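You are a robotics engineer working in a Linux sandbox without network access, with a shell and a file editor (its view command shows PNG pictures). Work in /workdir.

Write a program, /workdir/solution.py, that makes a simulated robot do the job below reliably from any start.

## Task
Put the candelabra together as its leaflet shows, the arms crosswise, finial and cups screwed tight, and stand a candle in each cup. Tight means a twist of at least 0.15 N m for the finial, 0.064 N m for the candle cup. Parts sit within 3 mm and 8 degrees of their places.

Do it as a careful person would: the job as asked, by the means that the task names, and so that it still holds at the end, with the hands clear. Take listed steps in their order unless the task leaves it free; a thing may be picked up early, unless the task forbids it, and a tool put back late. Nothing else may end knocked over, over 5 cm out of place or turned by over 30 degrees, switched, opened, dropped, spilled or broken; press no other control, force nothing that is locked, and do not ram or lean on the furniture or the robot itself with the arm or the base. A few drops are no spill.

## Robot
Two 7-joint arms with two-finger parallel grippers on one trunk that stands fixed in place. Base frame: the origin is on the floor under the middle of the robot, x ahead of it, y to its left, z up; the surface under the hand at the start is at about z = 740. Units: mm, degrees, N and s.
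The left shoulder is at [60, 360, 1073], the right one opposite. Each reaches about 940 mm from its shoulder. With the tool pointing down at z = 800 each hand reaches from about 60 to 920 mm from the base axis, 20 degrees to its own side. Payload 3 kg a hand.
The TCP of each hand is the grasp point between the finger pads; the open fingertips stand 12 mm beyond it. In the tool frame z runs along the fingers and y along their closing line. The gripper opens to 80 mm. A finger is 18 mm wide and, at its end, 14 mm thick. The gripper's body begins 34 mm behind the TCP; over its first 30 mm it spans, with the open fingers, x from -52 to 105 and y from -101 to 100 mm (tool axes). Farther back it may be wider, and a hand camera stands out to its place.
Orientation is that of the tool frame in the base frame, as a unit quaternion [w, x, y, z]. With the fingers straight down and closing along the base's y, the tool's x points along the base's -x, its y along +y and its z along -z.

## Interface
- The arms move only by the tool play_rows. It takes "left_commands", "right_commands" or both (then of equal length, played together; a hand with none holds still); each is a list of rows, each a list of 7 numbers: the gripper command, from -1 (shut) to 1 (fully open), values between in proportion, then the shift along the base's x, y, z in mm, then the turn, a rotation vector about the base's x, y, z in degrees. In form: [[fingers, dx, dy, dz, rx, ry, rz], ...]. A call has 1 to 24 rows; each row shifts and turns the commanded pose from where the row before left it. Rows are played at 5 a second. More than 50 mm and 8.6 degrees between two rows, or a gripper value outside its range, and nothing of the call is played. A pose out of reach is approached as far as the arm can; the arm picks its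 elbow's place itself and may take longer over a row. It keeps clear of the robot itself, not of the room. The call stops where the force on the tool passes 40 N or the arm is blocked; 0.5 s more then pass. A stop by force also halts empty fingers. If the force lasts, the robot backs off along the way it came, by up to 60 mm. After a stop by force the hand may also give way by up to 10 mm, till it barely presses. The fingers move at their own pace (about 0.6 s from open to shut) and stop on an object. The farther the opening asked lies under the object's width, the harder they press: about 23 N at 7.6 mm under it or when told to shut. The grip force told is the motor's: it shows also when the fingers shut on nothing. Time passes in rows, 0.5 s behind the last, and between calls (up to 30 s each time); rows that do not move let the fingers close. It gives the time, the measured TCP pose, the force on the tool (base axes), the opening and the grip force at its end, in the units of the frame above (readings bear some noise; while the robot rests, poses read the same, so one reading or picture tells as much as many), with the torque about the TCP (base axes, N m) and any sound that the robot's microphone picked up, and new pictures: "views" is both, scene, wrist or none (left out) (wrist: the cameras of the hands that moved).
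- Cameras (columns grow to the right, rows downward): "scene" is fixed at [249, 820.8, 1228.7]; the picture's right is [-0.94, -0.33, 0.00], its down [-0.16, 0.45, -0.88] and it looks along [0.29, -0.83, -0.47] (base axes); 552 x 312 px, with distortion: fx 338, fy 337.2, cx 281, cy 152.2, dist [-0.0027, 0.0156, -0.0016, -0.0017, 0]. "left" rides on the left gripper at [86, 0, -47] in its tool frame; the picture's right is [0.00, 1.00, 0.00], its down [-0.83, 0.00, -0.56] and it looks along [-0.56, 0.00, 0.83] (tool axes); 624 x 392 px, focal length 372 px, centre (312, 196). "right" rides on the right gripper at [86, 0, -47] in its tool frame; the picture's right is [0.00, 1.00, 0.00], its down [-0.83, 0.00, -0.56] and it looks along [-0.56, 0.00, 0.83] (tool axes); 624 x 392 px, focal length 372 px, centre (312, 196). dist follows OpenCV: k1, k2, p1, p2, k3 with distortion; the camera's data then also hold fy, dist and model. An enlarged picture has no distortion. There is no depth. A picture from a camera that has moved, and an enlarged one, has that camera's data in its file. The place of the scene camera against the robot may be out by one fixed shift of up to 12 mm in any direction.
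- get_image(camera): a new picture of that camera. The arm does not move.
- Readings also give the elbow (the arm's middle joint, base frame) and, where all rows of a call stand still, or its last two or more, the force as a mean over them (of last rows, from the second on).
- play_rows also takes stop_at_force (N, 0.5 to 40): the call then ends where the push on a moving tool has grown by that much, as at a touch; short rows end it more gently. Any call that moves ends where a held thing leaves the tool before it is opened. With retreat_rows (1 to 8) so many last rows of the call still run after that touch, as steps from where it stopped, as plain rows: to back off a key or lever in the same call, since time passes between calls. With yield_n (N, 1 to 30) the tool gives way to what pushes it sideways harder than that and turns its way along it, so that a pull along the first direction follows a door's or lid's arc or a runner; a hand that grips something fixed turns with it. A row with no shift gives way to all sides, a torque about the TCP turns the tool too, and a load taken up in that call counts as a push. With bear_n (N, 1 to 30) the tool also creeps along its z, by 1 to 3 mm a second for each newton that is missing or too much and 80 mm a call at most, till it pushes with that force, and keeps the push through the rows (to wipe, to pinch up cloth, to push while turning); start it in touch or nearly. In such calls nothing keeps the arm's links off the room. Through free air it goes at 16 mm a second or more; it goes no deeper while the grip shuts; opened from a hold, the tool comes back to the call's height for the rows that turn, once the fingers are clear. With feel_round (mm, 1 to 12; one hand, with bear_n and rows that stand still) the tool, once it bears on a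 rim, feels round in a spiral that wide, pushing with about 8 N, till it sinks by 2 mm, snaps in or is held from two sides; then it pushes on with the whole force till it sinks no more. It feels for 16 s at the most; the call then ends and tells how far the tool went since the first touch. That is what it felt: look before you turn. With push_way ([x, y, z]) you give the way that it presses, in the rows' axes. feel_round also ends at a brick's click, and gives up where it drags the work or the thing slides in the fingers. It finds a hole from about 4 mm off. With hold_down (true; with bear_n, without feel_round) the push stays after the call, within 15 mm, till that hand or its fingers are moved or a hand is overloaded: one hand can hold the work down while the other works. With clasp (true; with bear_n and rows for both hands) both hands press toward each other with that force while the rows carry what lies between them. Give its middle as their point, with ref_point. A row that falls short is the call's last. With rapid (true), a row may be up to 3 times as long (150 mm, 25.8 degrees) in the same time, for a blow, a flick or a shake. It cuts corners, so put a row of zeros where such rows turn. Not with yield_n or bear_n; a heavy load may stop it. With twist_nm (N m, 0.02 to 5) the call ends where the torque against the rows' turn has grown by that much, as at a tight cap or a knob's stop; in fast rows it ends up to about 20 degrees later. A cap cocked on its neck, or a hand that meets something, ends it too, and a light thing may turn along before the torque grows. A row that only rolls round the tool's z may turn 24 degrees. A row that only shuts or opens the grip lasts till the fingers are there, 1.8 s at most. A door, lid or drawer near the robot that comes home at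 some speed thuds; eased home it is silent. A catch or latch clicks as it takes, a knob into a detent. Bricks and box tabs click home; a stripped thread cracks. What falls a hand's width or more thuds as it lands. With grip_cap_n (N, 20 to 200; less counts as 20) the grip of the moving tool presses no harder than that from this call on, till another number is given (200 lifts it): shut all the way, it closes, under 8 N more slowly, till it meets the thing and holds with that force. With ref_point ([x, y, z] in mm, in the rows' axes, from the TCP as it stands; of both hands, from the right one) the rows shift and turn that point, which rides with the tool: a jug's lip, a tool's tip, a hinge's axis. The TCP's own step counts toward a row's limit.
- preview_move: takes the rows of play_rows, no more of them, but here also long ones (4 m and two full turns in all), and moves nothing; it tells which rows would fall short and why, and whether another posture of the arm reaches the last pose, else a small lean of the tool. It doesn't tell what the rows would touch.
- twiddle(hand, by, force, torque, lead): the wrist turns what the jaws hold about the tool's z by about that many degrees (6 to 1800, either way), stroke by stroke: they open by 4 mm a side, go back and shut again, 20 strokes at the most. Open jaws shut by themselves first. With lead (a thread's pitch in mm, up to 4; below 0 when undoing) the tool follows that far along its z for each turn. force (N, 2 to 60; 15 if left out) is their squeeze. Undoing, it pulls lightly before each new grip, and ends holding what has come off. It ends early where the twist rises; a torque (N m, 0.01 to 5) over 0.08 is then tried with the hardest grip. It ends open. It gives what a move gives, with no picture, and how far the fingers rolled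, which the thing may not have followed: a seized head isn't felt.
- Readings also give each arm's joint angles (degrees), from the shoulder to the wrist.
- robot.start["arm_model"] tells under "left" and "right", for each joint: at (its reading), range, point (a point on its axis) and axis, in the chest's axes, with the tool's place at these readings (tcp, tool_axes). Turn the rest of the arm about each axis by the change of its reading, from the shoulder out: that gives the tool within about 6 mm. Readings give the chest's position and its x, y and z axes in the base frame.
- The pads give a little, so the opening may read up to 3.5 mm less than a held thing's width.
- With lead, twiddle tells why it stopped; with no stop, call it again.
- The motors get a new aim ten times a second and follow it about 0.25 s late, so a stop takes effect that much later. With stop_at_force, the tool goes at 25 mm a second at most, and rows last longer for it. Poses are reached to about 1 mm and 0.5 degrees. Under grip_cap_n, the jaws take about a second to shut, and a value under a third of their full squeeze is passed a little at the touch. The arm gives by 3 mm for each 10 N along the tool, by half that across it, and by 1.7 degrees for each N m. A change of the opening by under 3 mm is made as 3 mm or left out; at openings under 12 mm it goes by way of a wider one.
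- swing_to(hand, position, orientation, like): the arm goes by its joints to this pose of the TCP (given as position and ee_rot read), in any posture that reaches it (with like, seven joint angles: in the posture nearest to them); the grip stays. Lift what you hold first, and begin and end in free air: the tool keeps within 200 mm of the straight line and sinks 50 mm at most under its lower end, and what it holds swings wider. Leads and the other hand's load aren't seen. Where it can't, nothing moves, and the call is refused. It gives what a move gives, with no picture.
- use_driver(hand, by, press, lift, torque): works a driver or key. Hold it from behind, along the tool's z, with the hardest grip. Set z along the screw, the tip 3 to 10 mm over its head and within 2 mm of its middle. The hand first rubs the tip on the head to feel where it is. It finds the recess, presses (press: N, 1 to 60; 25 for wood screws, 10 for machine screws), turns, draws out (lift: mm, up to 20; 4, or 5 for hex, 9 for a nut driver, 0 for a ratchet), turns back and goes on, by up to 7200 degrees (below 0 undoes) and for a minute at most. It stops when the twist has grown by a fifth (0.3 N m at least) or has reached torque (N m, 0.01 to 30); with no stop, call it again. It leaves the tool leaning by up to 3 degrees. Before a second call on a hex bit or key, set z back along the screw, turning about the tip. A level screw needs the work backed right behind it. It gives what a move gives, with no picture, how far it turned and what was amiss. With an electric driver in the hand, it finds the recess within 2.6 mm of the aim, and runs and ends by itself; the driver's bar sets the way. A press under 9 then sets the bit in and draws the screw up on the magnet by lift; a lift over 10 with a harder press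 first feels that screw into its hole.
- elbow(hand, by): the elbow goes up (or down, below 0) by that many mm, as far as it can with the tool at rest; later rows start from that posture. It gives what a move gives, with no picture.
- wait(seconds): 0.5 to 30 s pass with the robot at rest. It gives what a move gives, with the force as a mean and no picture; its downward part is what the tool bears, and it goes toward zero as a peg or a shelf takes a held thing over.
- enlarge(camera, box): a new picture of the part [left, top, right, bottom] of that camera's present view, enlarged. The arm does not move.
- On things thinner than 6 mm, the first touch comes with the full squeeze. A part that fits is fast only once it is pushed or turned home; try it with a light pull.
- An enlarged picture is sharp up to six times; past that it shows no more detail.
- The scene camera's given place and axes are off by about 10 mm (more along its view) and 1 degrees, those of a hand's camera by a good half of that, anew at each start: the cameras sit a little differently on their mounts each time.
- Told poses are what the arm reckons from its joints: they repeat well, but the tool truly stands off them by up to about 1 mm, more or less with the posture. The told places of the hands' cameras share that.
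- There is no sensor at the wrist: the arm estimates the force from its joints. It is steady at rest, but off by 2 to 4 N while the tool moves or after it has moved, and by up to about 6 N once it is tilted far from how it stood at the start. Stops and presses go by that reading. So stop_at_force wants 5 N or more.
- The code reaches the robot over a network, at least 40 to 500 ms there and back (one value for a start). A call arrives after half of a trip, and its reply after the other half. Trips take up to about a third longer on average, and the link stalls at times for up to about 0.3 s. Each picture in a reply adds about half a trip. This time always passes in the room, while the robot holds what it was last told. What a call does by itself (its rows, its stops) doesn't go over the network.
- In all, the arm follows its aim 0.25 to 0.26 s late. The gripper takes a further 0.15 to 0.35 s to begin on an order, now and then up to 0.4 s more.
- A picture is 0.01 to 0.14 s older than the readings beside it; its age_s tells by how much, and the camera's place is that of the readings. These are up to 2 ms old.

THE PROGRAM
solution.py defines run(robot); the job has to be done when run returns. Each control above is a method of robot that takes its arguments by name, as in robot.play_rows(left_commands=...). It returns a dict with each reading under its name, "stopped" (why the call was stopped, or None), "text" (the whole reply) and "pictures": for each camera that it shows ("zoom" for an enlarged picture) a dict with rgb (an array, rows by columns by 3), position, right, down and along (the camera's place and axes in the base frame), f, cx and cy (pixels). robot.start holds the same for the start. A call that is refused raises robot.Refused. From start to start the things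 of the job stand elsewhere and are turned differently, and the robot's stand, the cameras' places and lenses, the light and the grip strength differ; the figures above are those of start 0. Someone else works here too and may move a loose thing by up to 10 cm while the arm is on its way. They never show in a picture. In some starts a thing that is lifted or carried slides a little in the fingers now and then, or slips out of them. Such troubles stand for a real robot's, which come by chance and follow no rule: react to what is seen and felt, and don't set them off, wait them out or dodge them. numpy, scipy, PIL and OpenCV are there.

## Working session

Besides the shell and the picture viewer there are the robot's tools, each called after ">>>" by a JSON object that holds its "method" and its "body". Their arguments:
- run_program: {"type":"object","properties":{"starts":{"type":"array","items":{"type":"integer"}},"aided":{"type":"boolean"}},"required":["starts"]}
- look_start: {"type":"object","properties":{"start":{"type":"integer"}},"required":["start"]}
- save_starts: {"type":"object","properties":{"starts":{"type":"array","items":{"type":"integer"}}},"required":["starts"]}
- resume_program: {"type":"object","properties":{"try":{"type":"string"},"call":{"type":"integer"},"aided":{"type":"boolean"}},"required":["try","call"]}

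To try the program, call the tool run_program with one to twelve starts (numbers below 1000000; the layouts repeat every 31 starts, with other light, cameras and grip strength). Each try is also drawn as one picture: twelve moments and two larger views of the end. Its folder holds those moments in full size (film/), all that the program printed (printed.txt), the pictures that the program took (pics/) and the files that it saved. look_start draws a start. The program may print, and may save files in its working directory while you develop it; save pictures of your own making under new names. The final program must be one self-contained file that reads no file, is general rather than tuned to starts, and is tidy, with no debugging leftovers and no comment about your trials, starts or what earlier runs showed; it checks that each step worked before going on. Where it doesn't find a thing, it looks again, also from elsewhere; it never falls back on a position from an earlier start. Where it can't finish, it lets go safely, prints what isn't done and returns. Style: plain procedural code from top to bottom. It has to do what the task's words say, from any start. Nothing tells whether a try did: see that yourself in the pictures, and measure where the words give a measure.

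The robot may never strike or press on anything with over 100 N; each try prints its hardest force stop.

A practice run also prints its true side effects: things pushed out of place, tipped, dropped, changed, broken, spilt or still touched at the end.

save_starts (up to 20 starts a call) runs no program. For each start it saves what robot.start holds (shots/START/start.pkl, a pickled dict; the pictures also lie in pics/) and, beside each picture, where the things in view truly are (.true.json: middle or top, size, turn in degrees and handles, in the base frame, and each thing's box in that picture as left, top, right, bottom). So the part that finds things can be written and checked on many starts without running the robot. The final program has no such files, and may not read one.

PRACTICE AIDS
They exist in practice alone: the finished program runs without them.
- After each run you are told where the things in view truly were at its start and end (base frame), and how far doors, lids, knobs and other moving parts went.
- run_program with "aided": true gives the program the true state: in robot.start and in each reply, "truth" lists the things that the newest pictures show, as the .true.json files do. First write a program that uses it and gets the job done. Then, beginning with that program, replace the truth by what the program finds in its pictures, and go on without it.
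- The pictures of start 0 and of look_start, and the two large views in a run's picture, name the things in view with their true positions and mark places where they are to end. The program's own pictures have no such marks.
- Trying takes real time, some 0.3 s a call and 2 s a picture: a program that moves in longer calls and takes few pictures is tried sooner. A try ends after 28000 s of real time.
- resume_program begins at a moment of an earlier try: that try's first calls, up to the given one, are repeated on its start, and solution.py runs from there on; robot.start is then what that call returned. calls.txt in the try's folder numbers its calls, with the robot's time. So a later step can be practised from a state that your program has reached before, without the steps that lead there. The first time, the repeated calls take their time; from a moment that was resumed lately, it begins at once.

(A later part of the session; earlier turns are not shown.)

```bash
cd /workdir; cat mk.sh; wc -l src/*.py dev/*.py; cat src/a_head.py src/b_shapes.py src/c_fit.py
```

```text
#!/bin/bash
# mk.sh [experiment file]: development build
cd /workdir; cat src/[a-y]_*.py dev/z_dev.py $1 > solution.py; python3 -m py_compile solution.py
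    72 src/a_head.py
    83 src/b_shapes.py
   230 src/c_fit.py
   197 src/d_arm.py
   144 src/e_find.py
   326 src/f_plan.py
   304 src/g_act.py
    71 src/h_job.py
    20 dev/aimv.py
    33 dev/cal0.py
    12 dev/e1.py
    24 dev/e10.py
    29 dev/e11.py
    21 dev/e12.py
    10 dev/e13.py
    14 dev/e14.py
    31 dev/e2.py
    23 dev/e3.py
    31 dev/e4.py
    29 dev/e5.py
    43 dev/e6.py
    37 dev/e7.py
    17 dev/e8.py
    12 dev/e9.py
    13 dev/heldv.py
    78 dev/lib0.py
    17 dev/mont.py
     9 dev/sub.py
    19 dev/t1.py
    17 dev/t2.py
    18 dev/t3.py
    24 dev/t4.py
    12 dev/t5.py
    11 dev/t6.py
    51 dev/t7.py
    32 dev/vis.py
    48 dev/z_dev.py
  2162 total
"""Assembles the candelabra: bell cover, long arm, bead, short arm, collar, finial, cups, candles.

Units are mm and degrees. A pose is a 4 x 4 matrix. A thing's own frame has its origin in the
middle of its underside and z along its axis; an arm runs along its own x.
"""
import cv2
import numpy as np
from scipy import ndimage
from scipy.optimize import least_squares
from scipy.spatial.transform import Rotation

TABLE = 740.0
UP = np.array([0.0, 0.0, 1.0])
HANDS = ("left", "right")

state = {}


# ---------------------------------------------------------------- poses

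def turn(vector):
    """The rotation matrix of a rotation vector in degrees."""
    return cv2.Rodrigues(np.radians(np.asarray(vector, float)))[0]


def turn_vector(rotation):
    return np.degrees(Rotation.from_matrix(rotation).as_rotvec())


def make_pose(position, rotation=np.eye(3)):
    pose = np.eye(4)
    pose[:3, :3] = rotation
    pose[:3, 3] = position
    return pose


def inverse(pose):
    return make_pose(-pose[:3, :3].T @ pose[:3, 3], pose[:3, :3].T)


def apply(pose, points):
    return np.asarray(points, float) @ pose[:3, :3].T + pose[:3, 3]


def shifted(pose, step):
    return make_pose(pose[:3, 3] + step, pose[:3, :3])


def wrap(angle, period=360.0):
    return (angle + period / 2) % period - period / 2


def heading(vector):
    return np.degrees(np.arctan2(vector[1], vector[0]))


def way(angle):
    return np.array([np.cos(np.radians(angle)), np.sin(np.radians(angle)), 0.0])


def angle_between(a, b):
    return np.degrees(np.arccos(np.clip(np.dot(a, b), -1, 1)))


def tool_axes(yaw, pitch=0.0, roll=0.0):
    """Fingers down, the camera looking toward yaw; pitch lifts the fingers that way."""
    return turn([0, 0, yaw]) @ turn([0, -pitch, 0]) @ turn([roll, 0, 0]) @ np.diag([-1.0, 1.0, -1.0])


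def tool_yaw(pose):
    return heading(pose[:3, 1]) - 90.0


# ---------------------------------------------------------------- shapes
# A shape is a list of convex pieces, each a set of corner points.

def ring(radius, z, count=40, x=0.0):
    a = (np.arange(count) + 0.5) * 2 * np.pi / count
    return np.stack([x + radius * np.cos(a), radius * np.sin(a), np.full(count, float(z))], 1)


def lathe(*profiles, count=40, x=0.0):
    """Turned pieces, each from a convex list of (radius, height)."""
    return [np.vstack([ring(r, z, count, x) for r, z in profile]) for profile in profiles]


def block(xs, ys, zs):
    return np.array([[x, y, z] for x in xs for y in ys for z in zs], float)


def arm_shape(span, dish_top, tube):
    """A hub, and on each side a tube along the points (x, z) and a dish with its stud."""
    pieces = lathe([(14.0, 0), (14.0, 13), (13.0, 14)])
    around = ring(4.5, 0, 16)
    for side in (-1, 1):
        pieces += lathe([(9.0, 0), (9.0, dish_top - 2.5)], [(22.0, dish_top - 2.5), (22.0, dish_top)],
                        [(2.5, dish_top), (2.5, dish_top + 7), (1.6, dish_top + 8)], x=side * span)
        hoops = [around[:, [2, 0, 1]] + [side * x, 0, z] for x, z in tube]
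        pieces += [np.vstack(pair) for pair in zip(hoops, hoops[1:])]
    return pieces


SPAN = {"long arm": 100.0, "short arm": 64.0}
DISH_TOP = {"long arm": 16.0, "short arm": 15.0}
POST = (lathe([(7.07, 20), (7.07, 127), (5.7, 128)], count=4)
        + lathe([(2.9, 128), (2.9, 143.8), (2.0, 145)], count=24))
SHAPE = {
    "foot": lathe([(64, 0), (64, 16), (60, 20)], count=72),
    "post": POST,
    "tip": lathe([(7.07, 119), (7.07, 127), (5.7, 128)], count=4) + POST[1:],
    "stack": POST,
    "bell cover": lathe([(27, 0), (27, 3), (23.5, 10), (15.5, 17)], [(15.5, 17), (12.5, 26)],
                        [(12.5, 26), (13.6, 36)]),
    "long arm": arm_shape(100, 16, [(12, 7), (28, 10), (42, 17), (54, 19), (66, 16), (80, 9), (94, 7)]),
    "bead": lathe([(11.2, 0), (15.5, 5), (18.2, 11), (19, 18), (18.2, 25), (15.5, 31), (11.2, 36)]),
    "short arm": arm_shape(64, 15, [(12, 7), (58, 7)]),
    "collar": lathe([(12, 0), (15.5, 3), (15.5, 9), (12, 12)]),
    "finial": lathe([(12, 0), (12, 4.5), (8.7, 9)], [(8.7, 9), (8.7, 16)],
                    [(9.8, 16), (13.3, 22.3), (13.3, 36), (0.1, 49)]),
    "cup": lathe([(12.3, 0), (12.3, 11)], [(17, 11), (22, 20), (22, 37.5), (21.3, 39)]),
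    "candle": lathe([(17.5, 0), (17.5, 45.5), (16.8, 47)]),
    "leaflet": [np.vstack([block((0, 190), (-210, 210), (0, 5)), block((125,), (-210, 210), (262,))])],
}
CORNERS = {kind: np.vstack(pieces) for kind, pieces in SHAPE.items()}
HEIGHT = {kind: corners[:, 2].max() for kind, corners in CORNERS.items()}
RADIUS = {kind: np.hypot(corners[:, 0], corners[:, 1]).max() for kind, corners in CORNERS.items()}
MATERIAL = {"foot": "dark", "bead": "dark", "candle": "wax", "leaflet": "wax"}
COUNT = {"foot": 1, "bell cover": 1, "long arm": 1, "bead": 1, "short arm": 1, "collar": 1, "finial": 1,
         "cup": 4, "candle": 4}
TILTS = {"bell cover": (0, 112, 180), "bead": (0, 90), "finial": (0, 90), "cup": (0, 90, 180), "candle": (0, 90)}


def finger_shape(opening, margin):
    inner = opening / 2 - 3 - margin
    return [np.vstack([block((-9 - margin, 9 + margin), (side * inner, side * (opening / 2 + thick + margin)), (z,))
                       for thick, z in ((14, 10.5 + margin), (26, -34))]) for side in (-1, 1)]


def middle(kind, pose):
    return apply(pose, [0, 0, HEIGHT[kind] / 2])


def tilt(pose):
    return angle_between(pose[:3, 2], UP)


def grounded(kind, pose):
    """The pose raised or lowered till the thing touches the table."""
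    return shifted(pose, UP * (TABLE - apply(pose, CORNERS["foot" if kind in ("post", "stack") else kind])[:, 2].min()))


def resting(kind, spot, yaw=0.0, lean=0.0):
    """The pose on the table with the middle over spot, the axis leaning toward yaw."""
    rotation = turn([0, 0, yaw]) @ turn([0, lean, 0])
    return grounded(kind, make_pose([*spot[:2], TABLE] - rotation[:, 2] * HEIGHT[kind] / 2, rotation))

# ---------------------------------------------------------------- fitting shapes to pictures

def camera_pose(view):
    return view["tool"] @ state["mount"][view["hand"]]


def project(view, camera, points):
    local = apply(inverse(camera), points)
    return view["f"] * local[..., :2] / np.maximum(local[..., 2:], 1.0) + view["centre"]


def ground_point(view, pixel, z):
    """Where the rays through pixels meet the height z."""
    camera = camera_pose(view)
    rays = (np.asarray(pixel, float) - view["centre"]) / view["f"] @ camera[:3, :2].T + camera[:3, 2]
    return camera[:3, 3] + rays * (z - camera[2, 3]) / np.minimum(rays[..., 2:], -1e-3)


def draw(view, pieces, pose, mask=None):
    """Paints the silhouette of a shape into a mask of the picture's size."""
    if mask is None:
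        mask = np.zeros(view["rgb"].shape[:2], np.uint8)
    camera = inverse(pose) @ camera_pose(view)
    for piece in pieces:
        if np.min((piece - camera[:3, 3]) @ camera[:3, 2]) > 8:
            hull = cv2.convexHull(np.rint(project(view, camera, piece) * 16).astype(np.int32))
            cv2.fillConvexPoly(mask, hull, 1, shift=4)
    return mask


def outline(view, camera, pieces, count):
    """About count points on a shape's silhouette, with their outward normals in the picture.

    The camera's pose and the points are in the shape's own frame.
    """
    starts, ends, hulls = [], [], []
    for piece in pieces:
        if np.min((piece - camera[:3, 3]) @ camera[:3, 2]) > 8:
            flat = project(view, camera, piece)
            order = cv2.convexHull(flat.astype(np.float32), returnPoints=False)[:, 0]
            starts.append(piece[order])
            ends.append(piece[np.roll(order, -1)])
            hulls.append(flat[order])
    if not hulls:
        return np.zeros((0, 3)), np.zeros((0, 2))
    starts, ends = np.vstack(starts), np.vstack(ends)
    sides = project(view, camera, ends) - project(view, camera, starts)
    lengths = np.linalg.norm(sides, axis=1) + 1e-9
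    run = np.cumsum(lengths)
    spacing = max(1.0, run[-1] / count)
    marks = np.arange(spacing / 2, run[-1], spacing)
    side = np.searchsorted(run, marks)
    share = 1 - (run[side] - marks) / lengths[side]
    points = starts[side] + (ends[side] - starts[side]) * share[:, None]
    normals = sides[side][:, ::-1] * [1, -1] / lengths[side, None]
    beyond = project(view, camera, points) + 0.6 * normals
    free = np.ones(len(points), bool)
    for hull in hulls if len(hulls) > 1 else ():
        outward = (np.roll(hull, -1, 0) - hull)[:, ::-1] * [1, -1]
        free &= (beyond @ outward.T - np.sum(hull * outward, 1)).max(1) > 0
    return points[free], normals[free]


def sample(image, pixels):
    pixels = pixels.astype(np.float32)
    return cv2.remap(image, pixels[..., 0], pixels[..., 1], cv2.INTER_LINEAR, borderMode=cv2.BORDER_REPLICATE)


def find_edges(view, material, pixels, normals, reach):
    """Along each normal: how far off the best edge of that material lies, and how clear it is."""
    step = max(0.5, reach / 14)
    half = int(round(max(1.0, step) / step))
    side = 2 * half
    span = int(np.ceil(reach / step))
    offsets = np.arange(-span - side - 1, span + side + 2) * step
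    line = pixels[:, None] + offsets[None, :, None] * normals[:, None]
    across = 0.8 * normals[:, None, ::-1] * [1, -1]
    colour = (sample(view["rgb"], line - across) + sample(view["rgb"], line + across)) / 2
    middle = np.arange(side, len(offsets) - side)
    inner, outer = colour[:, middle - side], colour[:, middle + side]
    contrast = np.log((inner.sum(2) + 25) / (outer.sum(2) + 25))
    if material == "brass":
        signal, clear = colour @ [1, 0, -1], (brassiness(inner) - brassiness(outer)) / 0.2
    elif material == "dark":
        signal, clear = -colour.sum(2), -contrast / 0.3
    else:
        signal, clear = colour.sum(2), contrast / 0.2
    slope = signal[:, middle - half] - signal[:, middle + half]
    clear = np.clip(clear, 0, 1)
    response = slope * clear * np.exp(-0.5 * (offsets[middle] / reach) ** 2)
    peak = (slope[:, 1:-1] >= slope[:, :-2]) & (slope[:, 1:-1] >= slope[:, 2:])
    best = np.argmax(response[:, 1:-1] * peak, 1) + 1
    row = np.arange(len(best))
    a, b, c = slope[row, best - 1], slope[row, best], slope[row, best + 1]
    fine = np.clip(0.5 * (a - c) / np.minimum(a - 2 * b + c, -1e-6), -0.5, 0.5)
    return offsets[middle[best]] + fine * step, clear[row, best] * peak[row, best - 1]


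def brassiness(colour):
    return (colour[..., 0] - colour[..., 2]) / (colour[..., 0] + colour[..., 2] + 12.0)


def match_edges(view, kind, pose, reach):
    """Outline points of a thing with normals, the pixels where its edges were found, and weights."""
    camera = inverse(pose) @ camera_pose(view)
    points, normals = outline(view, camera, SHAPE[kind], min(70 + 40 * len(SHAPE[kind]), 400))
    pixels = project(view, camera, points)
    height, width = view["hidden"].shape
    shown = np.all((pixels > 2) & (pixels < [width - 3, height - 3]), 1)
    column, row = np.rint(pixels[shown]).astype(int).T
    shown[shown] = view["hidden"][row, column] == 0
    points, normals, pixels = points[shown], normals[shown], pixels[shown]
    zoom = np.maximum(0.45 * view["f"] / np.linalg.norm(points - camera[:3, 3], axis=1), 1.0)
    offsets, weights = np.zeros(0), np.zeros(0)
    if len(points):
        offsets, weights = find_edges(view, MATERIAL.get(kind, "brass"), pixels, normals * zoom[:, None], reach)
    return {"points": points, "normals": normals, "found": pixels + (offsets * zoom)[:, None] * normals,
            "weights": weights, "zoom": zoom, "shown": shown.mean() if len(shown) else 0.0}


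def misfit(view, camera, pose, match):
    pixels = project(view, inverse(pose) @ camera, match["points"])
    return np.sum((pixels - match["found"]) * match["normals"], 1) / match["zoom"]


def nudged(pose, change, pivot):
    """The pose shifted by change[:3] and turned by change[3:] about a point of its own."""
    rotation = turn(change[3:]) @ pose[:3, :3]
    return make_pose(apply(pose, pivot) + change[:3] - rotation @ pivot, rotation)


def robust_solve(residuals, weights, slack, offset, scale):
    """The change that best removes the residuals, outliers aside; offset + change is held to slack."""
    free = np.flatnonzero(slack > 0)
    base = residuals(np.zeros(len(slack)))
    slopes = np.stack([(residuals(0.01 * np.eye(len(slack))[i]) - base) / 0.01 for i in free], 1)
    step = np.zeros(len(free))
    for _ in range(6):
        trust = weights / (1 + ((base + slopes @ step) / scale) ** 2) ** 2
        normal = slopes.T @ (slopes * trust[:, None]) + np.diag(slack[free] ** -2.0)
        step = -np.linalg.solve(normal, slopes.T @ (trust * base) + offset[free] / slack[free] ** 2)
    change = np.zeros(len(slack))
    change[free] = step
    return change


def narrowing(reach):
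    return [reach * 0.6 ** i for i in range(9) if reach * 0.6 ** i > 2.0] + [2.0, 2.0]


def fit(views, kind, pose, slack, reach=6.0):
    """Fits a thing's pose to the edges in the views.

    slack tells how far it may shift along and turn about the base's x, y and z; 0 is not at all,
    and None for z keeps it on the table. Returns the pose, the share of its visible outline that
    lies on edges, and the largest share that one view shows.
    """
    on_table = slack[2] is None
    slack, total = np.array([value or 0.0 for value in slack]), np.zeros(6)
    cameras = [camera_pose(view) for view in views]

    def moved(change):
        result = nudged(pose, change, UP * HEIGHT[kind] / 2)
        return grounded(kind, result) if on_table else result

    def residuals(change):
        result = moved(change)
        return np.concatenate([misfit(v, c, result, m) for v, c, m in zip(views, cameras, matches)])

    for width in narrowing(reach):
        matches = [match_edges(view, kind, pose, width) for view in views]
        weights = np.concatenate([match["weights"] for match in matches])
        shown = max(match["shown"] for match in matches)
        if weights.sum() < 8:
            return pose, 0.0, shown
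        change = robust_solve(residuals, weights, slack, total, 0.6 * width)
        errors = residuals(change)
        pose, total = moved(change), total + change
    return pose, float(np.mean((np.abs(errors) < 1.2) & (weights > 0.4))), shown


def table_slack(kind, pose):
    """How a thing that rests on the table can be off."""
    lying = 45 < tilt(pose) < 150
    return [30, 30, None, 8 * lying, 8 * lying, 20 * (lying or kind in SPAN or kind in ("post", "stack", "leaflet"))]


def masked(view, *skipped):
    """The view with the fingers and all known things but the skipped ones marked as hidden."""
    hidden = draw(view, finger_shape(view["opening"], state["doubt"]), view["tool"])
    for thing in state["things"]:
        backdrop = thing["kind"] in ("foot", "leaflet") and skipped and skipped[0]["kind"] not in MATERIAL
        if not backdrop and not any(thing is other for other in skipped):
            held = state["held"].get(view["hand"]) is thing
            draw(view, SHAPE[thing["kind"]], view["tool"] @ thing["grip"] if held else thing["pose"], hidden)
    return dict(view, hidden=cv2.dilate(hidden, np.ones((5, 5), np.uint8)))


def in_sight(view, kind, pose):
    pixels = project(view, camera_pose(view), apply(pose, CORNERS[kind][::7]))
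    return np.mean(np.all((pixels > 0) & (pixels < view["rgb"].shape[1::-1]), 1)) > 0.3


def calibrate(views, things, reach, shift=8.0, swivel=0.6):
    """Adjusts how the cameras sit on the hands together with the places of the things."""
    pairs = [(masked(view, thing), i) for view in views for i, thing in enumerate(things)
             if in_sight(view, thing["kind"], thing["pose"])]
    slack = np.concatenate([([shift] * 3 + [swivel] * 3) * 2]
                           + [np.multiply(table_slack(t["kind"], t["pose"])[5] > 0, [0, 0, 0, 0, 0, 20]) + [30, 30, 0, 0, 0, 0]
                              for t in things])
    total = np.zeros(len(slack))

    def adjusted(change):
        change = change.reshape(-1, 6)
        mounts = {hand: nudged(state["mount"][hand], step, np.zeros(3)) for hand, step in zip(HANDS, change)}
        return mounts, [nudged(t["pose"], step, np.zeros(3)) if step.any() else t["pose"] for t, step in zip(things, change[2:])]

    def residuals(change):
        mounts, poses = adjusted(change)
        return np.concatenate([misfit(view, view["tool"] @ mounts[view["hand"]], poses[i], match)
                               for (view, i), match in zip(pairs, matches)])

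    for width in narrowing(reach):
        matches = [match_edges(view, things[i]["kind"], things[i]["pose"], width) for view, i in pairs]
        change = robust_solve(residuals, np.concatenate([match["weights"] for match in matches]), slack, total, 0.6 * width)
        state["mount"], poses = adjusted(change)
        total += change
        for thing, pose in zip(things, poses):
            thing["pose"] = pose
```

```bash
cd /workdir; cat src/d_arm.py src/e_find.py
```

```text
# ---------------------------------------------------------------- moving the arms

SHOULDER = {"left": np.array([60.0, 360.0, 1073.0]), "right": np.array([60.0, -360.0, 1073.0])}
SIDE = {"left": 1.0, "right": -1.0}
WRIST_MIDDLE = {"left": -45.0, "right": 45.0}
WRIST_RANGE = 162.0
UPPER_ARM, FOREARM = 326.6, 392.8
NEAREST, FARTHEST = 262.0, 712.0
PARK = {hand: make_pose([440, 420 * SIDE[hand], 1070], tool_axes(-90 * SIDE[hand])) for hand in HANDS}
OTHER = {"left": "right", "right": "left"}


class Setback(Exception):
    """A step went wrong in a way that calls for a new look and a new plan."""


def note(reply):
    state["reply"] = reply
    return reply


def reading(hand, name):
    return state["reply"][f"{hand}_{name}"]


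def measured(hand):
    w, x, y, z = reading(hand, "ee_rot")
    return make_pose(reading(hand, "position"), Rotation.from_quat([x, y, z, w]).as_matrix())


def unit(vectors):
    return vectors / np.maximum(np.linalg.norm(vectors, axis=-1, keepdims=True), 1e-9)


def posture(hand, poses):
    """The elbow-up posture for each tool pose: reach used, last joint's angle, and points of the wrist."""
    along = poses[:, :3, 2]
    flange = poses[:, :3, 3] - 207 * along
    radial = unit((flange - SHOULDER[hand]) * [1, 1, 0])
    lead = radial + 0.3 * UP * np.sum(along * radial, 1, keepdims=True)
    for _ in range(5):
        offset = unit(lead - along * np.sum(lead * along, 1, keepdims=True))
        wrist = flange - 88 * offset
        reach = np.linalg.norm(wrist - SHOULDER[hand], axis=1)
        line = (wrist - SHOULDER[hand]) / reach[:, None]
        above = unit(UP - line * line[:, 2:])
        bend = np.arccos(np.clip((reach ** 2 + FOREARM ** 2 - UPPER_ARM ** 2) / (2 * reach * FOREARM), -1, 1))
        dip = (bend + np.radians(12.1))[:, None]
        lead = line * np.cos(dip) - above * np.sin(dip)
    last = np.degrees(np.arctan2(-np.sum(offset * poses[:, :3, 1], 1), -np.sum(offset * poses[:, :3, 0], 1)))
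    elbow = wrist - FOREARM * (line * np.cos(bend)[:, None] - above * np.sin(bend)[:, None])
    points = np.stack([wrist, wrist + 55 * np.cross(offset, along), wrist - 130 * lead - 30 * UP, elbow], 1)
    return reach, wrap(last - WRIST_MIDDLE[hand]), points


def strain(hand, poses):
    """For each tool pose: 0 if it is easy for the arm, rising to 1 where it is out of reach."""
    reach, last, points = posture(hand, poses)
    apart = np.linalg.norm(poses[:, :2, 3] - PARK[OTHER[hand]][:2, 3], axis=1)
    limits = [(reach - FARTHEST) / 50, (NEAREST - reach) / 40, (np.abs(last) - WRIST_RANGE) / 20,
              (-250 - SIDE[hand] * poses[:, 1, 3]) / 40, (220 - apart) / 30, (SIDE[hand] * points[:, 3, 1] - 425) / 25]
    return np.maximum(np.max(limits, 0) + 1, 0)


def tool_angles(hand, pose):
    """Yaw, pitch and roll of a tool pose, the yaw on the side that the last joint allows."""
    yaw, pitch, roll = Rotation.from_matrix(pose[:3, :3] @ np.diag([-1.0, 1.0, -1.0])).as_euler("ZYX", degrees=True)
    about = heading(pose[:3, 3] - SHOULDER[hand]) + WRIST_MIDDLE[hand] + posture(hand, pose[None])[1][0]
    return np.array([about + wrap(yaw - about), -pitch, roll])


def between(hand, start, goal, mm=30.0, degrees=7.5):
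    """Evenly spaced poses from start (left out) to goal."""
    first, last = tool_angles(hand, start), tool_angles(hand, goal)
    size = max(np.linalg.norm(goal[:3, 3] - start[:3, 3]) / mm, np.abs(last - first).sum() / degrees)
    return [make_pose(start[:3, 3] + (goal[:3, 3] - start[:3, 3]) * share, tool_axes(*first + (last - first) * share))
            for share in np.linspace(0, 1, int(np.ceil(size - 1e-6)) + 1)[1:]]


def backed(pose, distance):
    """The tool pose drawn back along the fingers."""
    return shifted(pose, -distance * pose[:3, 2])


def play(hand, poses, **options):
    """Moves the tool through the poses. Returns why it was stopped, or None."""
    fingers = state["opening"][hand] / 40 - 1
    for first in range(0, len(poses), 24):
        part = poses[first:first + 24]
        rows = [[float(v) for v in (fingers, *(b[:3, 3] - a[:3, 3]), *turn_vector(b[:3, :3] @ a[:3, :3].T))]
                for a, b in zip([state["aim"][hand]] + part, part)]
        reply = note(state["robot"].play_rows(**{f"{hand}_commands": rows}, **options))
        stopped = reply["stopped"] or ("out of reach" if "out of reach" in reply["text"] else None)
        state["aim"][hand] = measured(hand) if stopped else part[-1]
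        if hand in state["held"] and ("left the tool" in reply["text"] or reading(hand, "grip_width") < 4):
            raise Setback(f"the {state['held'][hand]['kind']} slipped out of the fingers")
        if stopped:
            return stopped
    return None


def joint_pose(hand, joints):
    """The tool's pose at these joint angles."""
    model, pose = state["model"][hand], make_pose(state["reply"]["chest position"])
    for axis, point, change in zip(model["axis"], model["point"], np.subtract(joints, model["at"])):
        rotation = turn(np.multiply(axis, change))
        pose = pose @ make_pose(point - rotation @ point, rotation)
    return pose @ make_pose(model["tcp"], np.transpose(model["tool_axes"]))


def raise_elbow(hand):
    """Brings back an elbow that has wandered sideways, in steps that barely move the tool."""
    pose = state["aim"][hand]
    x, y, z, w = Rotation.from_matrix(pose[:3, :3]).as_quat()
    lowest, highest = np.transpose(state["model"][hand]["range"])

    def error(angles, third):
        gap = inverse(pose) @ joint_pose(hand, angles)
        return [*gap[:3, 3], *4 * turn_vector(gap[:3, :3]), angles[2] - third]

    for _ in range(3):
        joints = np.array(reading(hand, "joint angles"))
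        for share in (0.0, 0.5, 0.75) if abs(joints[2]) > 8 else ():
            goal = least_squares(error, joints, args=(share * joints[2],)).x
            if np.linalg.norm(error((joints + goal) / 2, 0)[:6]) < 5 and np.all((lowest + 4 < goal) & (goal < highest - 4)):
                break
        else:
            return
        try:
            reply = note(state["robot"].swing_to(hand=hand, position=pose[:3, 3].tolist(), orientation=[w, x, y, z], like=goal.tolist()))
        except state["robot"].Refused:
            return
        trace("elbow", joints[2], reading(hand, "joint angles")[2], np.abs(reading(hand, "joint angles") - goal).max())
        if reply["stopped"]:
            state["aim"][hand] = measured(hand)
            raise Setback(reply["stopped"])
        if abs(reading(hand, "joint angles")[2] - joints[2]) < 2:
            return


def follow(hand, path):
    """Moves the tool along a path through free air, minding the elbow after every few degrees round the shoulder."""
    bearings = [heading(pose[:3, 3] - SHOULDER[hand]) for pose in [state["aim"][hand]] + path]
    swept = np.cumsum(np.abs(np.diff(bearings)))
    legs = int(np.ceil(swept[-1] / 22 + 1e-6))
    ends = [int(np.searchsorted(swept, swept[-1] * leg / legs)) + 1 for leg in range(1, legs)] + [len(path)]
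    for first, last in zip([0] + ends, ends):
        stopped = play(hand, path[first:last] + path[last - 1:last])
        if stopped:
            raise Setback(stopped)
        if swept[-1] > 8:
            raise_elbow(hand)


def glide(hand, goal, mm=25.0):
    """Moves the tool straight to the goal through free air."""
    follow(hand, between(hand, state["aim"][hand], goal, mm) or [goal])


def settle(hand, goal):
    """Brings the tool to the goal nearby and takes out what the arm falls short."""
    glide(hand, goal, 10)
    for _ in range(2):
        error = goal[:3, 3] - measured(hand)[:3, 3]
        if 0.25 < np.linalg.norm(error) < 4:
            play(hand, [shifted(state["aim"][hand], error)] * 2)


def feel(hand, step, mm=3.0, force=7.0):
    """Shifts the tool slowly by step, stopping at a touch. Returns how much of the way is left."""
    start = measured(hand)[:3, 3]
    goal = shifted(state["aim"][hand], step)
    play(hand, between(hand, state["aim"][hand], goal, mm) + [goal], stop_at_force=force)
    return np.dot(start + step - measured(hand)[:3, 3], unit(step))


def set_fingers(hand, opening):
    state["opening"][hand] = opening
    play(hand, [state["aim"][hand]])
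    return reading(hand, "grip_width")


def make_view(hand, picture):
    """A hand camera's picture. Its pose is reckoned from the tool's, as that is what the arm is steered by."""
    rgb = np.asarray(picture["rgb"], np.float32)
    if hand not in state["mount"]:
        axes = Rotation.from_matrix(np.transpose([picture["right"], picture["down"], picture["along"]])).as_matrix()
        state["mount"][hand] = inverse(measured(hand)) @ make_pose(picture["position"], axes)
        state["gain"][hand] = 100 / np.median(rgb[:280].reshape(-1, 3), 0)
    return {"hand": hand, "rgb": rgb * state["gain"][hand], "tool": measured(hand), "opening": reading(hand, "grip_width"),
            "f": picture["f"], "centre": np.array([picture["cx"], picture["cy"]]) - 0.5}


def look(hand):
    note(state["robot"].wait(seconds=0.5))
    return make_view(hand, state["robot"].get_image(camera=hand)["pictures"][hand])


# ---------------------------------------------------------------- finding things

LEAST_SUPPORT = {"brass": 0.55, "dark": 0.45, "wax": 0.38}


def from_above(view, image, xs, ys, z):
    """An image laid onto the plane at height z, rows along x; NaN where that is not shown."""
    grid = np.stack([*np.meshgrid(xs, ys, indexing="ij"), np.full((len(xs), len(ys)), z)], -1)
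    pixels = project(view, camera_pose(view), grid)
    shown = np.all((pixels > 0) & (pixels < np.subtract(image.shape[1::-1], 1)), -1)
    flat = sample(image, pixels)
    flat[~shown | (sample(view["hidden"], pixels) > 0)] = np.nan
    return flat


def find_room(views):
    """Notes the table's edges, where it meets the bluer wall and floor, and the leaflet."""
    xs, ys = np.arange(200.0, 1100.0, 4), np.arange(-800.0, 800.0, 4)
    views = [masked(view) for view in views]
    layers = np.ma.masked_invalid([from_above(view, view["rgb"], xs, ys, TABLE) for view in views])
    top = np.ma.median(layers, axis=0)
    light = np.ma.log(top.mean(2) + 5)
    plain = (np.ma.where((brassiness(top) > -0.06) & (light > 3.4), 1.0, -1.0)).filled(0)
    across = np.cumsum(plain[(xs > 400) & (xs < 740)].sum(0))
    along = np.cumsum(plain[:, np.abs(ys) < 350].sum(1)[xs < 500][::-1])
    state["table"] = {"right": ys[np.argmin(across)], "left": ys[np.argmax(across)],
                      "front": xs[xs < 500][::-1][np.argmax(along)]}
    white = (light > np.ma.median(light) + 0.25).filled(False).astype(float)
    band = ndimage.uniform_filter(white, (6, 105))
    rise = (np.roll(band, -3, 0) - np.roll(band, 3, 0)) * (np.abs(ys) < 300)
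    row, column = np.unravel_index(np.argmax(rise[10:-10]), rise[10:-10].shape)
    if rise[row + 10, column] > 0.4:
        pose = make_pose([xs[row + 10], ys[column], TABLE])
        state["things"].append({"kind": "leaflet", "fixed": True,
                                "pose": fit(views, "leaflet", pose, table_slack("leaflet", pose), 12)[0]})


def on_table(spot, margin=0.0):
    table = state["table"]
    for thing in state["things"]:
        if thing["kind"] == "leaflet":
            depth, across, _ = apply(inverse(thing["pose"]), [*spot[:2], TABLE])
            if depth > -margin - 10 and abs(across) < 220 + margin:
                return False
    return table["front"] + margin < spot[0] < 1050 - margin and table["right"] + margin < spot[1] < table["left"] - margin


def rests(kind, yaw, upset):
    """The ways a thing may rest, as (yaw, lean); all but the finial stand upright unless upset."""
    leans = TILTS.get(kind, (0,)) if upset or kind == "finial" else (0,)
    return [(yaw + step, lean) for lean in leans for step in (range(0, 360, 45) if 0 < lean < 180 else (0,))]


def brass_guesses(view, kinds, upset):
    """For each patch of brass, the kinds and poses whose silhouettes cover it best."""
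    shown = view["hidden"] == 0
    smooth = cv2.GaussianBlur(view["rgb"], (0, 0), 0.8)
    brass = brassiness(smooth) > np.where(smooth[..., 0] > 190, 0.13, 0.24)
    labels, _ = ndimage.label(ndimage.binary_fill_holes(cv2.morphologyEx(brass.astype(np.uint8), cv2.MORPH_CLOSE, np.ones((3, 3)))) & shown)
    guesses = []
    for label in np.flatnonzero(np.bincount(labels.ravel())[1:] > 90) + 1:
        patch = labels == label
        spots = ground_point(view, np.argwhere(patch)[:, ::-1], TABLE + 14)[:, :2]
        centre = spots.mean(0)
        if not on_table(centre, -20):
            continue
        spread, axes = np.linalg.eigh(np.cov(spots.T))
        tried = []
        for kind in kinds:
            if (kind in SPAN) != (spread[1] > 36 ** 2):
                continue
            for yaw, lean in rests(kind, heading(axes[:, 1]), upset):
                pose = resting(kind, centre, yaw, lean)
                for _ in range(2):
                    cover = (draw(view, SHAPE[kind], pose) > 0) & shown
                    overlap = np.count_nonzero(cover & patch) / np.count_nonzero(cover | patch)
                    if overlap < 0.2:
                        break
                    pose = shifted(pose, [*centre - ground_point(view, np.argwhere(cover)[:, ::-1], TABLE + 14)[:, :2].mean(0), 0])
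                tried.append((overlap, kind, pose))
        tried.sort(key=lambda entry: -entry[0])
        guesses += [(kind, pose) for overlap, kind, pose in tried[:3] if overlap > max(0.5, tried[0][0] - 0.08)]
    return guesses


def plain_guesses(view, kind, upset):
    """Places that are lighter (for wax) or darker than their surroundings at the thing's size."""
    step = 8.0 if kind == "foot" else 3.0
    xs, ys = np.arange(240.0, 1040.0, step), np.arange(-720.0, 640.0, step)
    light = np.log(view["rgb"].mean(2) + 8) * (1 if kind == "candle" else -1)
    light[brassiness(view["rgb"]) > 0.24] = np.nan
    flat = from_above(view, light, xs, ys, TABLE + {"foot": 14, "bead": 20, "candle": 40}[kind])
    known = np.isfinite(flat).astype(np.float32)
    flat = np.nan_to_num(flat)

    def blurred(size):
        weight = cv2.GaussianBlur(known, (0, 0), size / step)
        return cv2.GaussianBlur(flat, (0, 0), size / step) / (weight + 1e-4), weight

    (inner, weight), (outer, _) = blurred(0.55 * RADIUS[kind]), blurred(1.2 * RADIUS[kind])
    contrast = (inner - outer) * (weight > 0.4)
    peaks = np.argwhere((contrast > 0.05) & (contrast == ndimage.maximum_filter(contrast, int(1.6 * RADIUS[kind] / step))))
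    spots = [(xs[i], ys[j]) for i, j in sorted(peaks, key=lambda peak: -contrast[tuple(peak)]) if on_table((xs[i], ys[j]))]
    return [(kind, resting(kind, spot, yaw, lean)) for spot in spots[:COUNT[kind] + 4]
            for yaw, lean in rests(kind, 0, upset) if yaw < 180]


def same_place(kind, pose, other_kind, other_pose):
    limit = 30 if kind in SPAN or other_kind in SPAN else 0.75 * (RADIUS[kind] + RADIUS[other_kind])
    return np.linalg.norm((middle(kind, pose) - middle(other_kind, other_pose))[:2]) < limit


def agreement(views, kind, pose, reach):
    """How well the views, each fitted by itself, bear a thing out; also the best of those fits."""
    fits = [fit([view], kind, pose, table_slack(kind, pose), reach) for view in views if in_sight(view, kind, pose)]
    votes = [shown * (support - LEAST_SUPPORT[MATERIAL.get(kind, "brass")]) for _, support, shown in fits]
    return (sum(votes), fits[np.argmax(votes)][0]) if fits else (0.0, pose)


def search(views, wanted, upset):
    """Looks for things that are not known yet; wanted tells how many of each kind. Returns those found."""
    views = [masked(view) for view in views]
    sightings = []
    for view in views:
        guesses = brass_guesses(view, [kind for kind in wanted if kind not in MATERIAL], upset)
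        guesses += [guess for kind in wanted if kind in MATERIAL for guess in plain_guesses(view, kind, upset)]
        for kind, pose in guesses:
            pose, support, shown = fit([view], kind, pose, table_slack(kind, pose), 14 if kind == "foot" else 9)
            if support > LEAST_SUPPORT[MATERIAL.get(kind, "brass")] and shown > 0.4:
                sightings.append((support * shown, kind, pose))
    candidates = []
    for _, kind, pose in sorted(sightings, key=lambda entry: -entry[0]):
        if not any(other == kind and same_place(kind, pose, other, at) and angle_between(pose[:3, 2], at[:3, 2]) < 25
                   for _, at, other in candidates):
            candidates.append((*agreement(views, kind, pose, 3 + state["doubt"]), kind))
    found = []
    for score, pose, kind in sorted(candidates, key=lambda entry: -entry[0]):
        taken = any(same_place(kind, pose, thing["kind"], thing["pose"]) for thing in found + state["things"]
                    if thing["kind"] != "leaflet")
        if score > 0.1 and not taken and sum(thing["kind"] == kind for thing in found) < wanted[kind]:
            found.append({"kind": kind, "pose": pose, "fixed": False, "score": score})
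    return found
```

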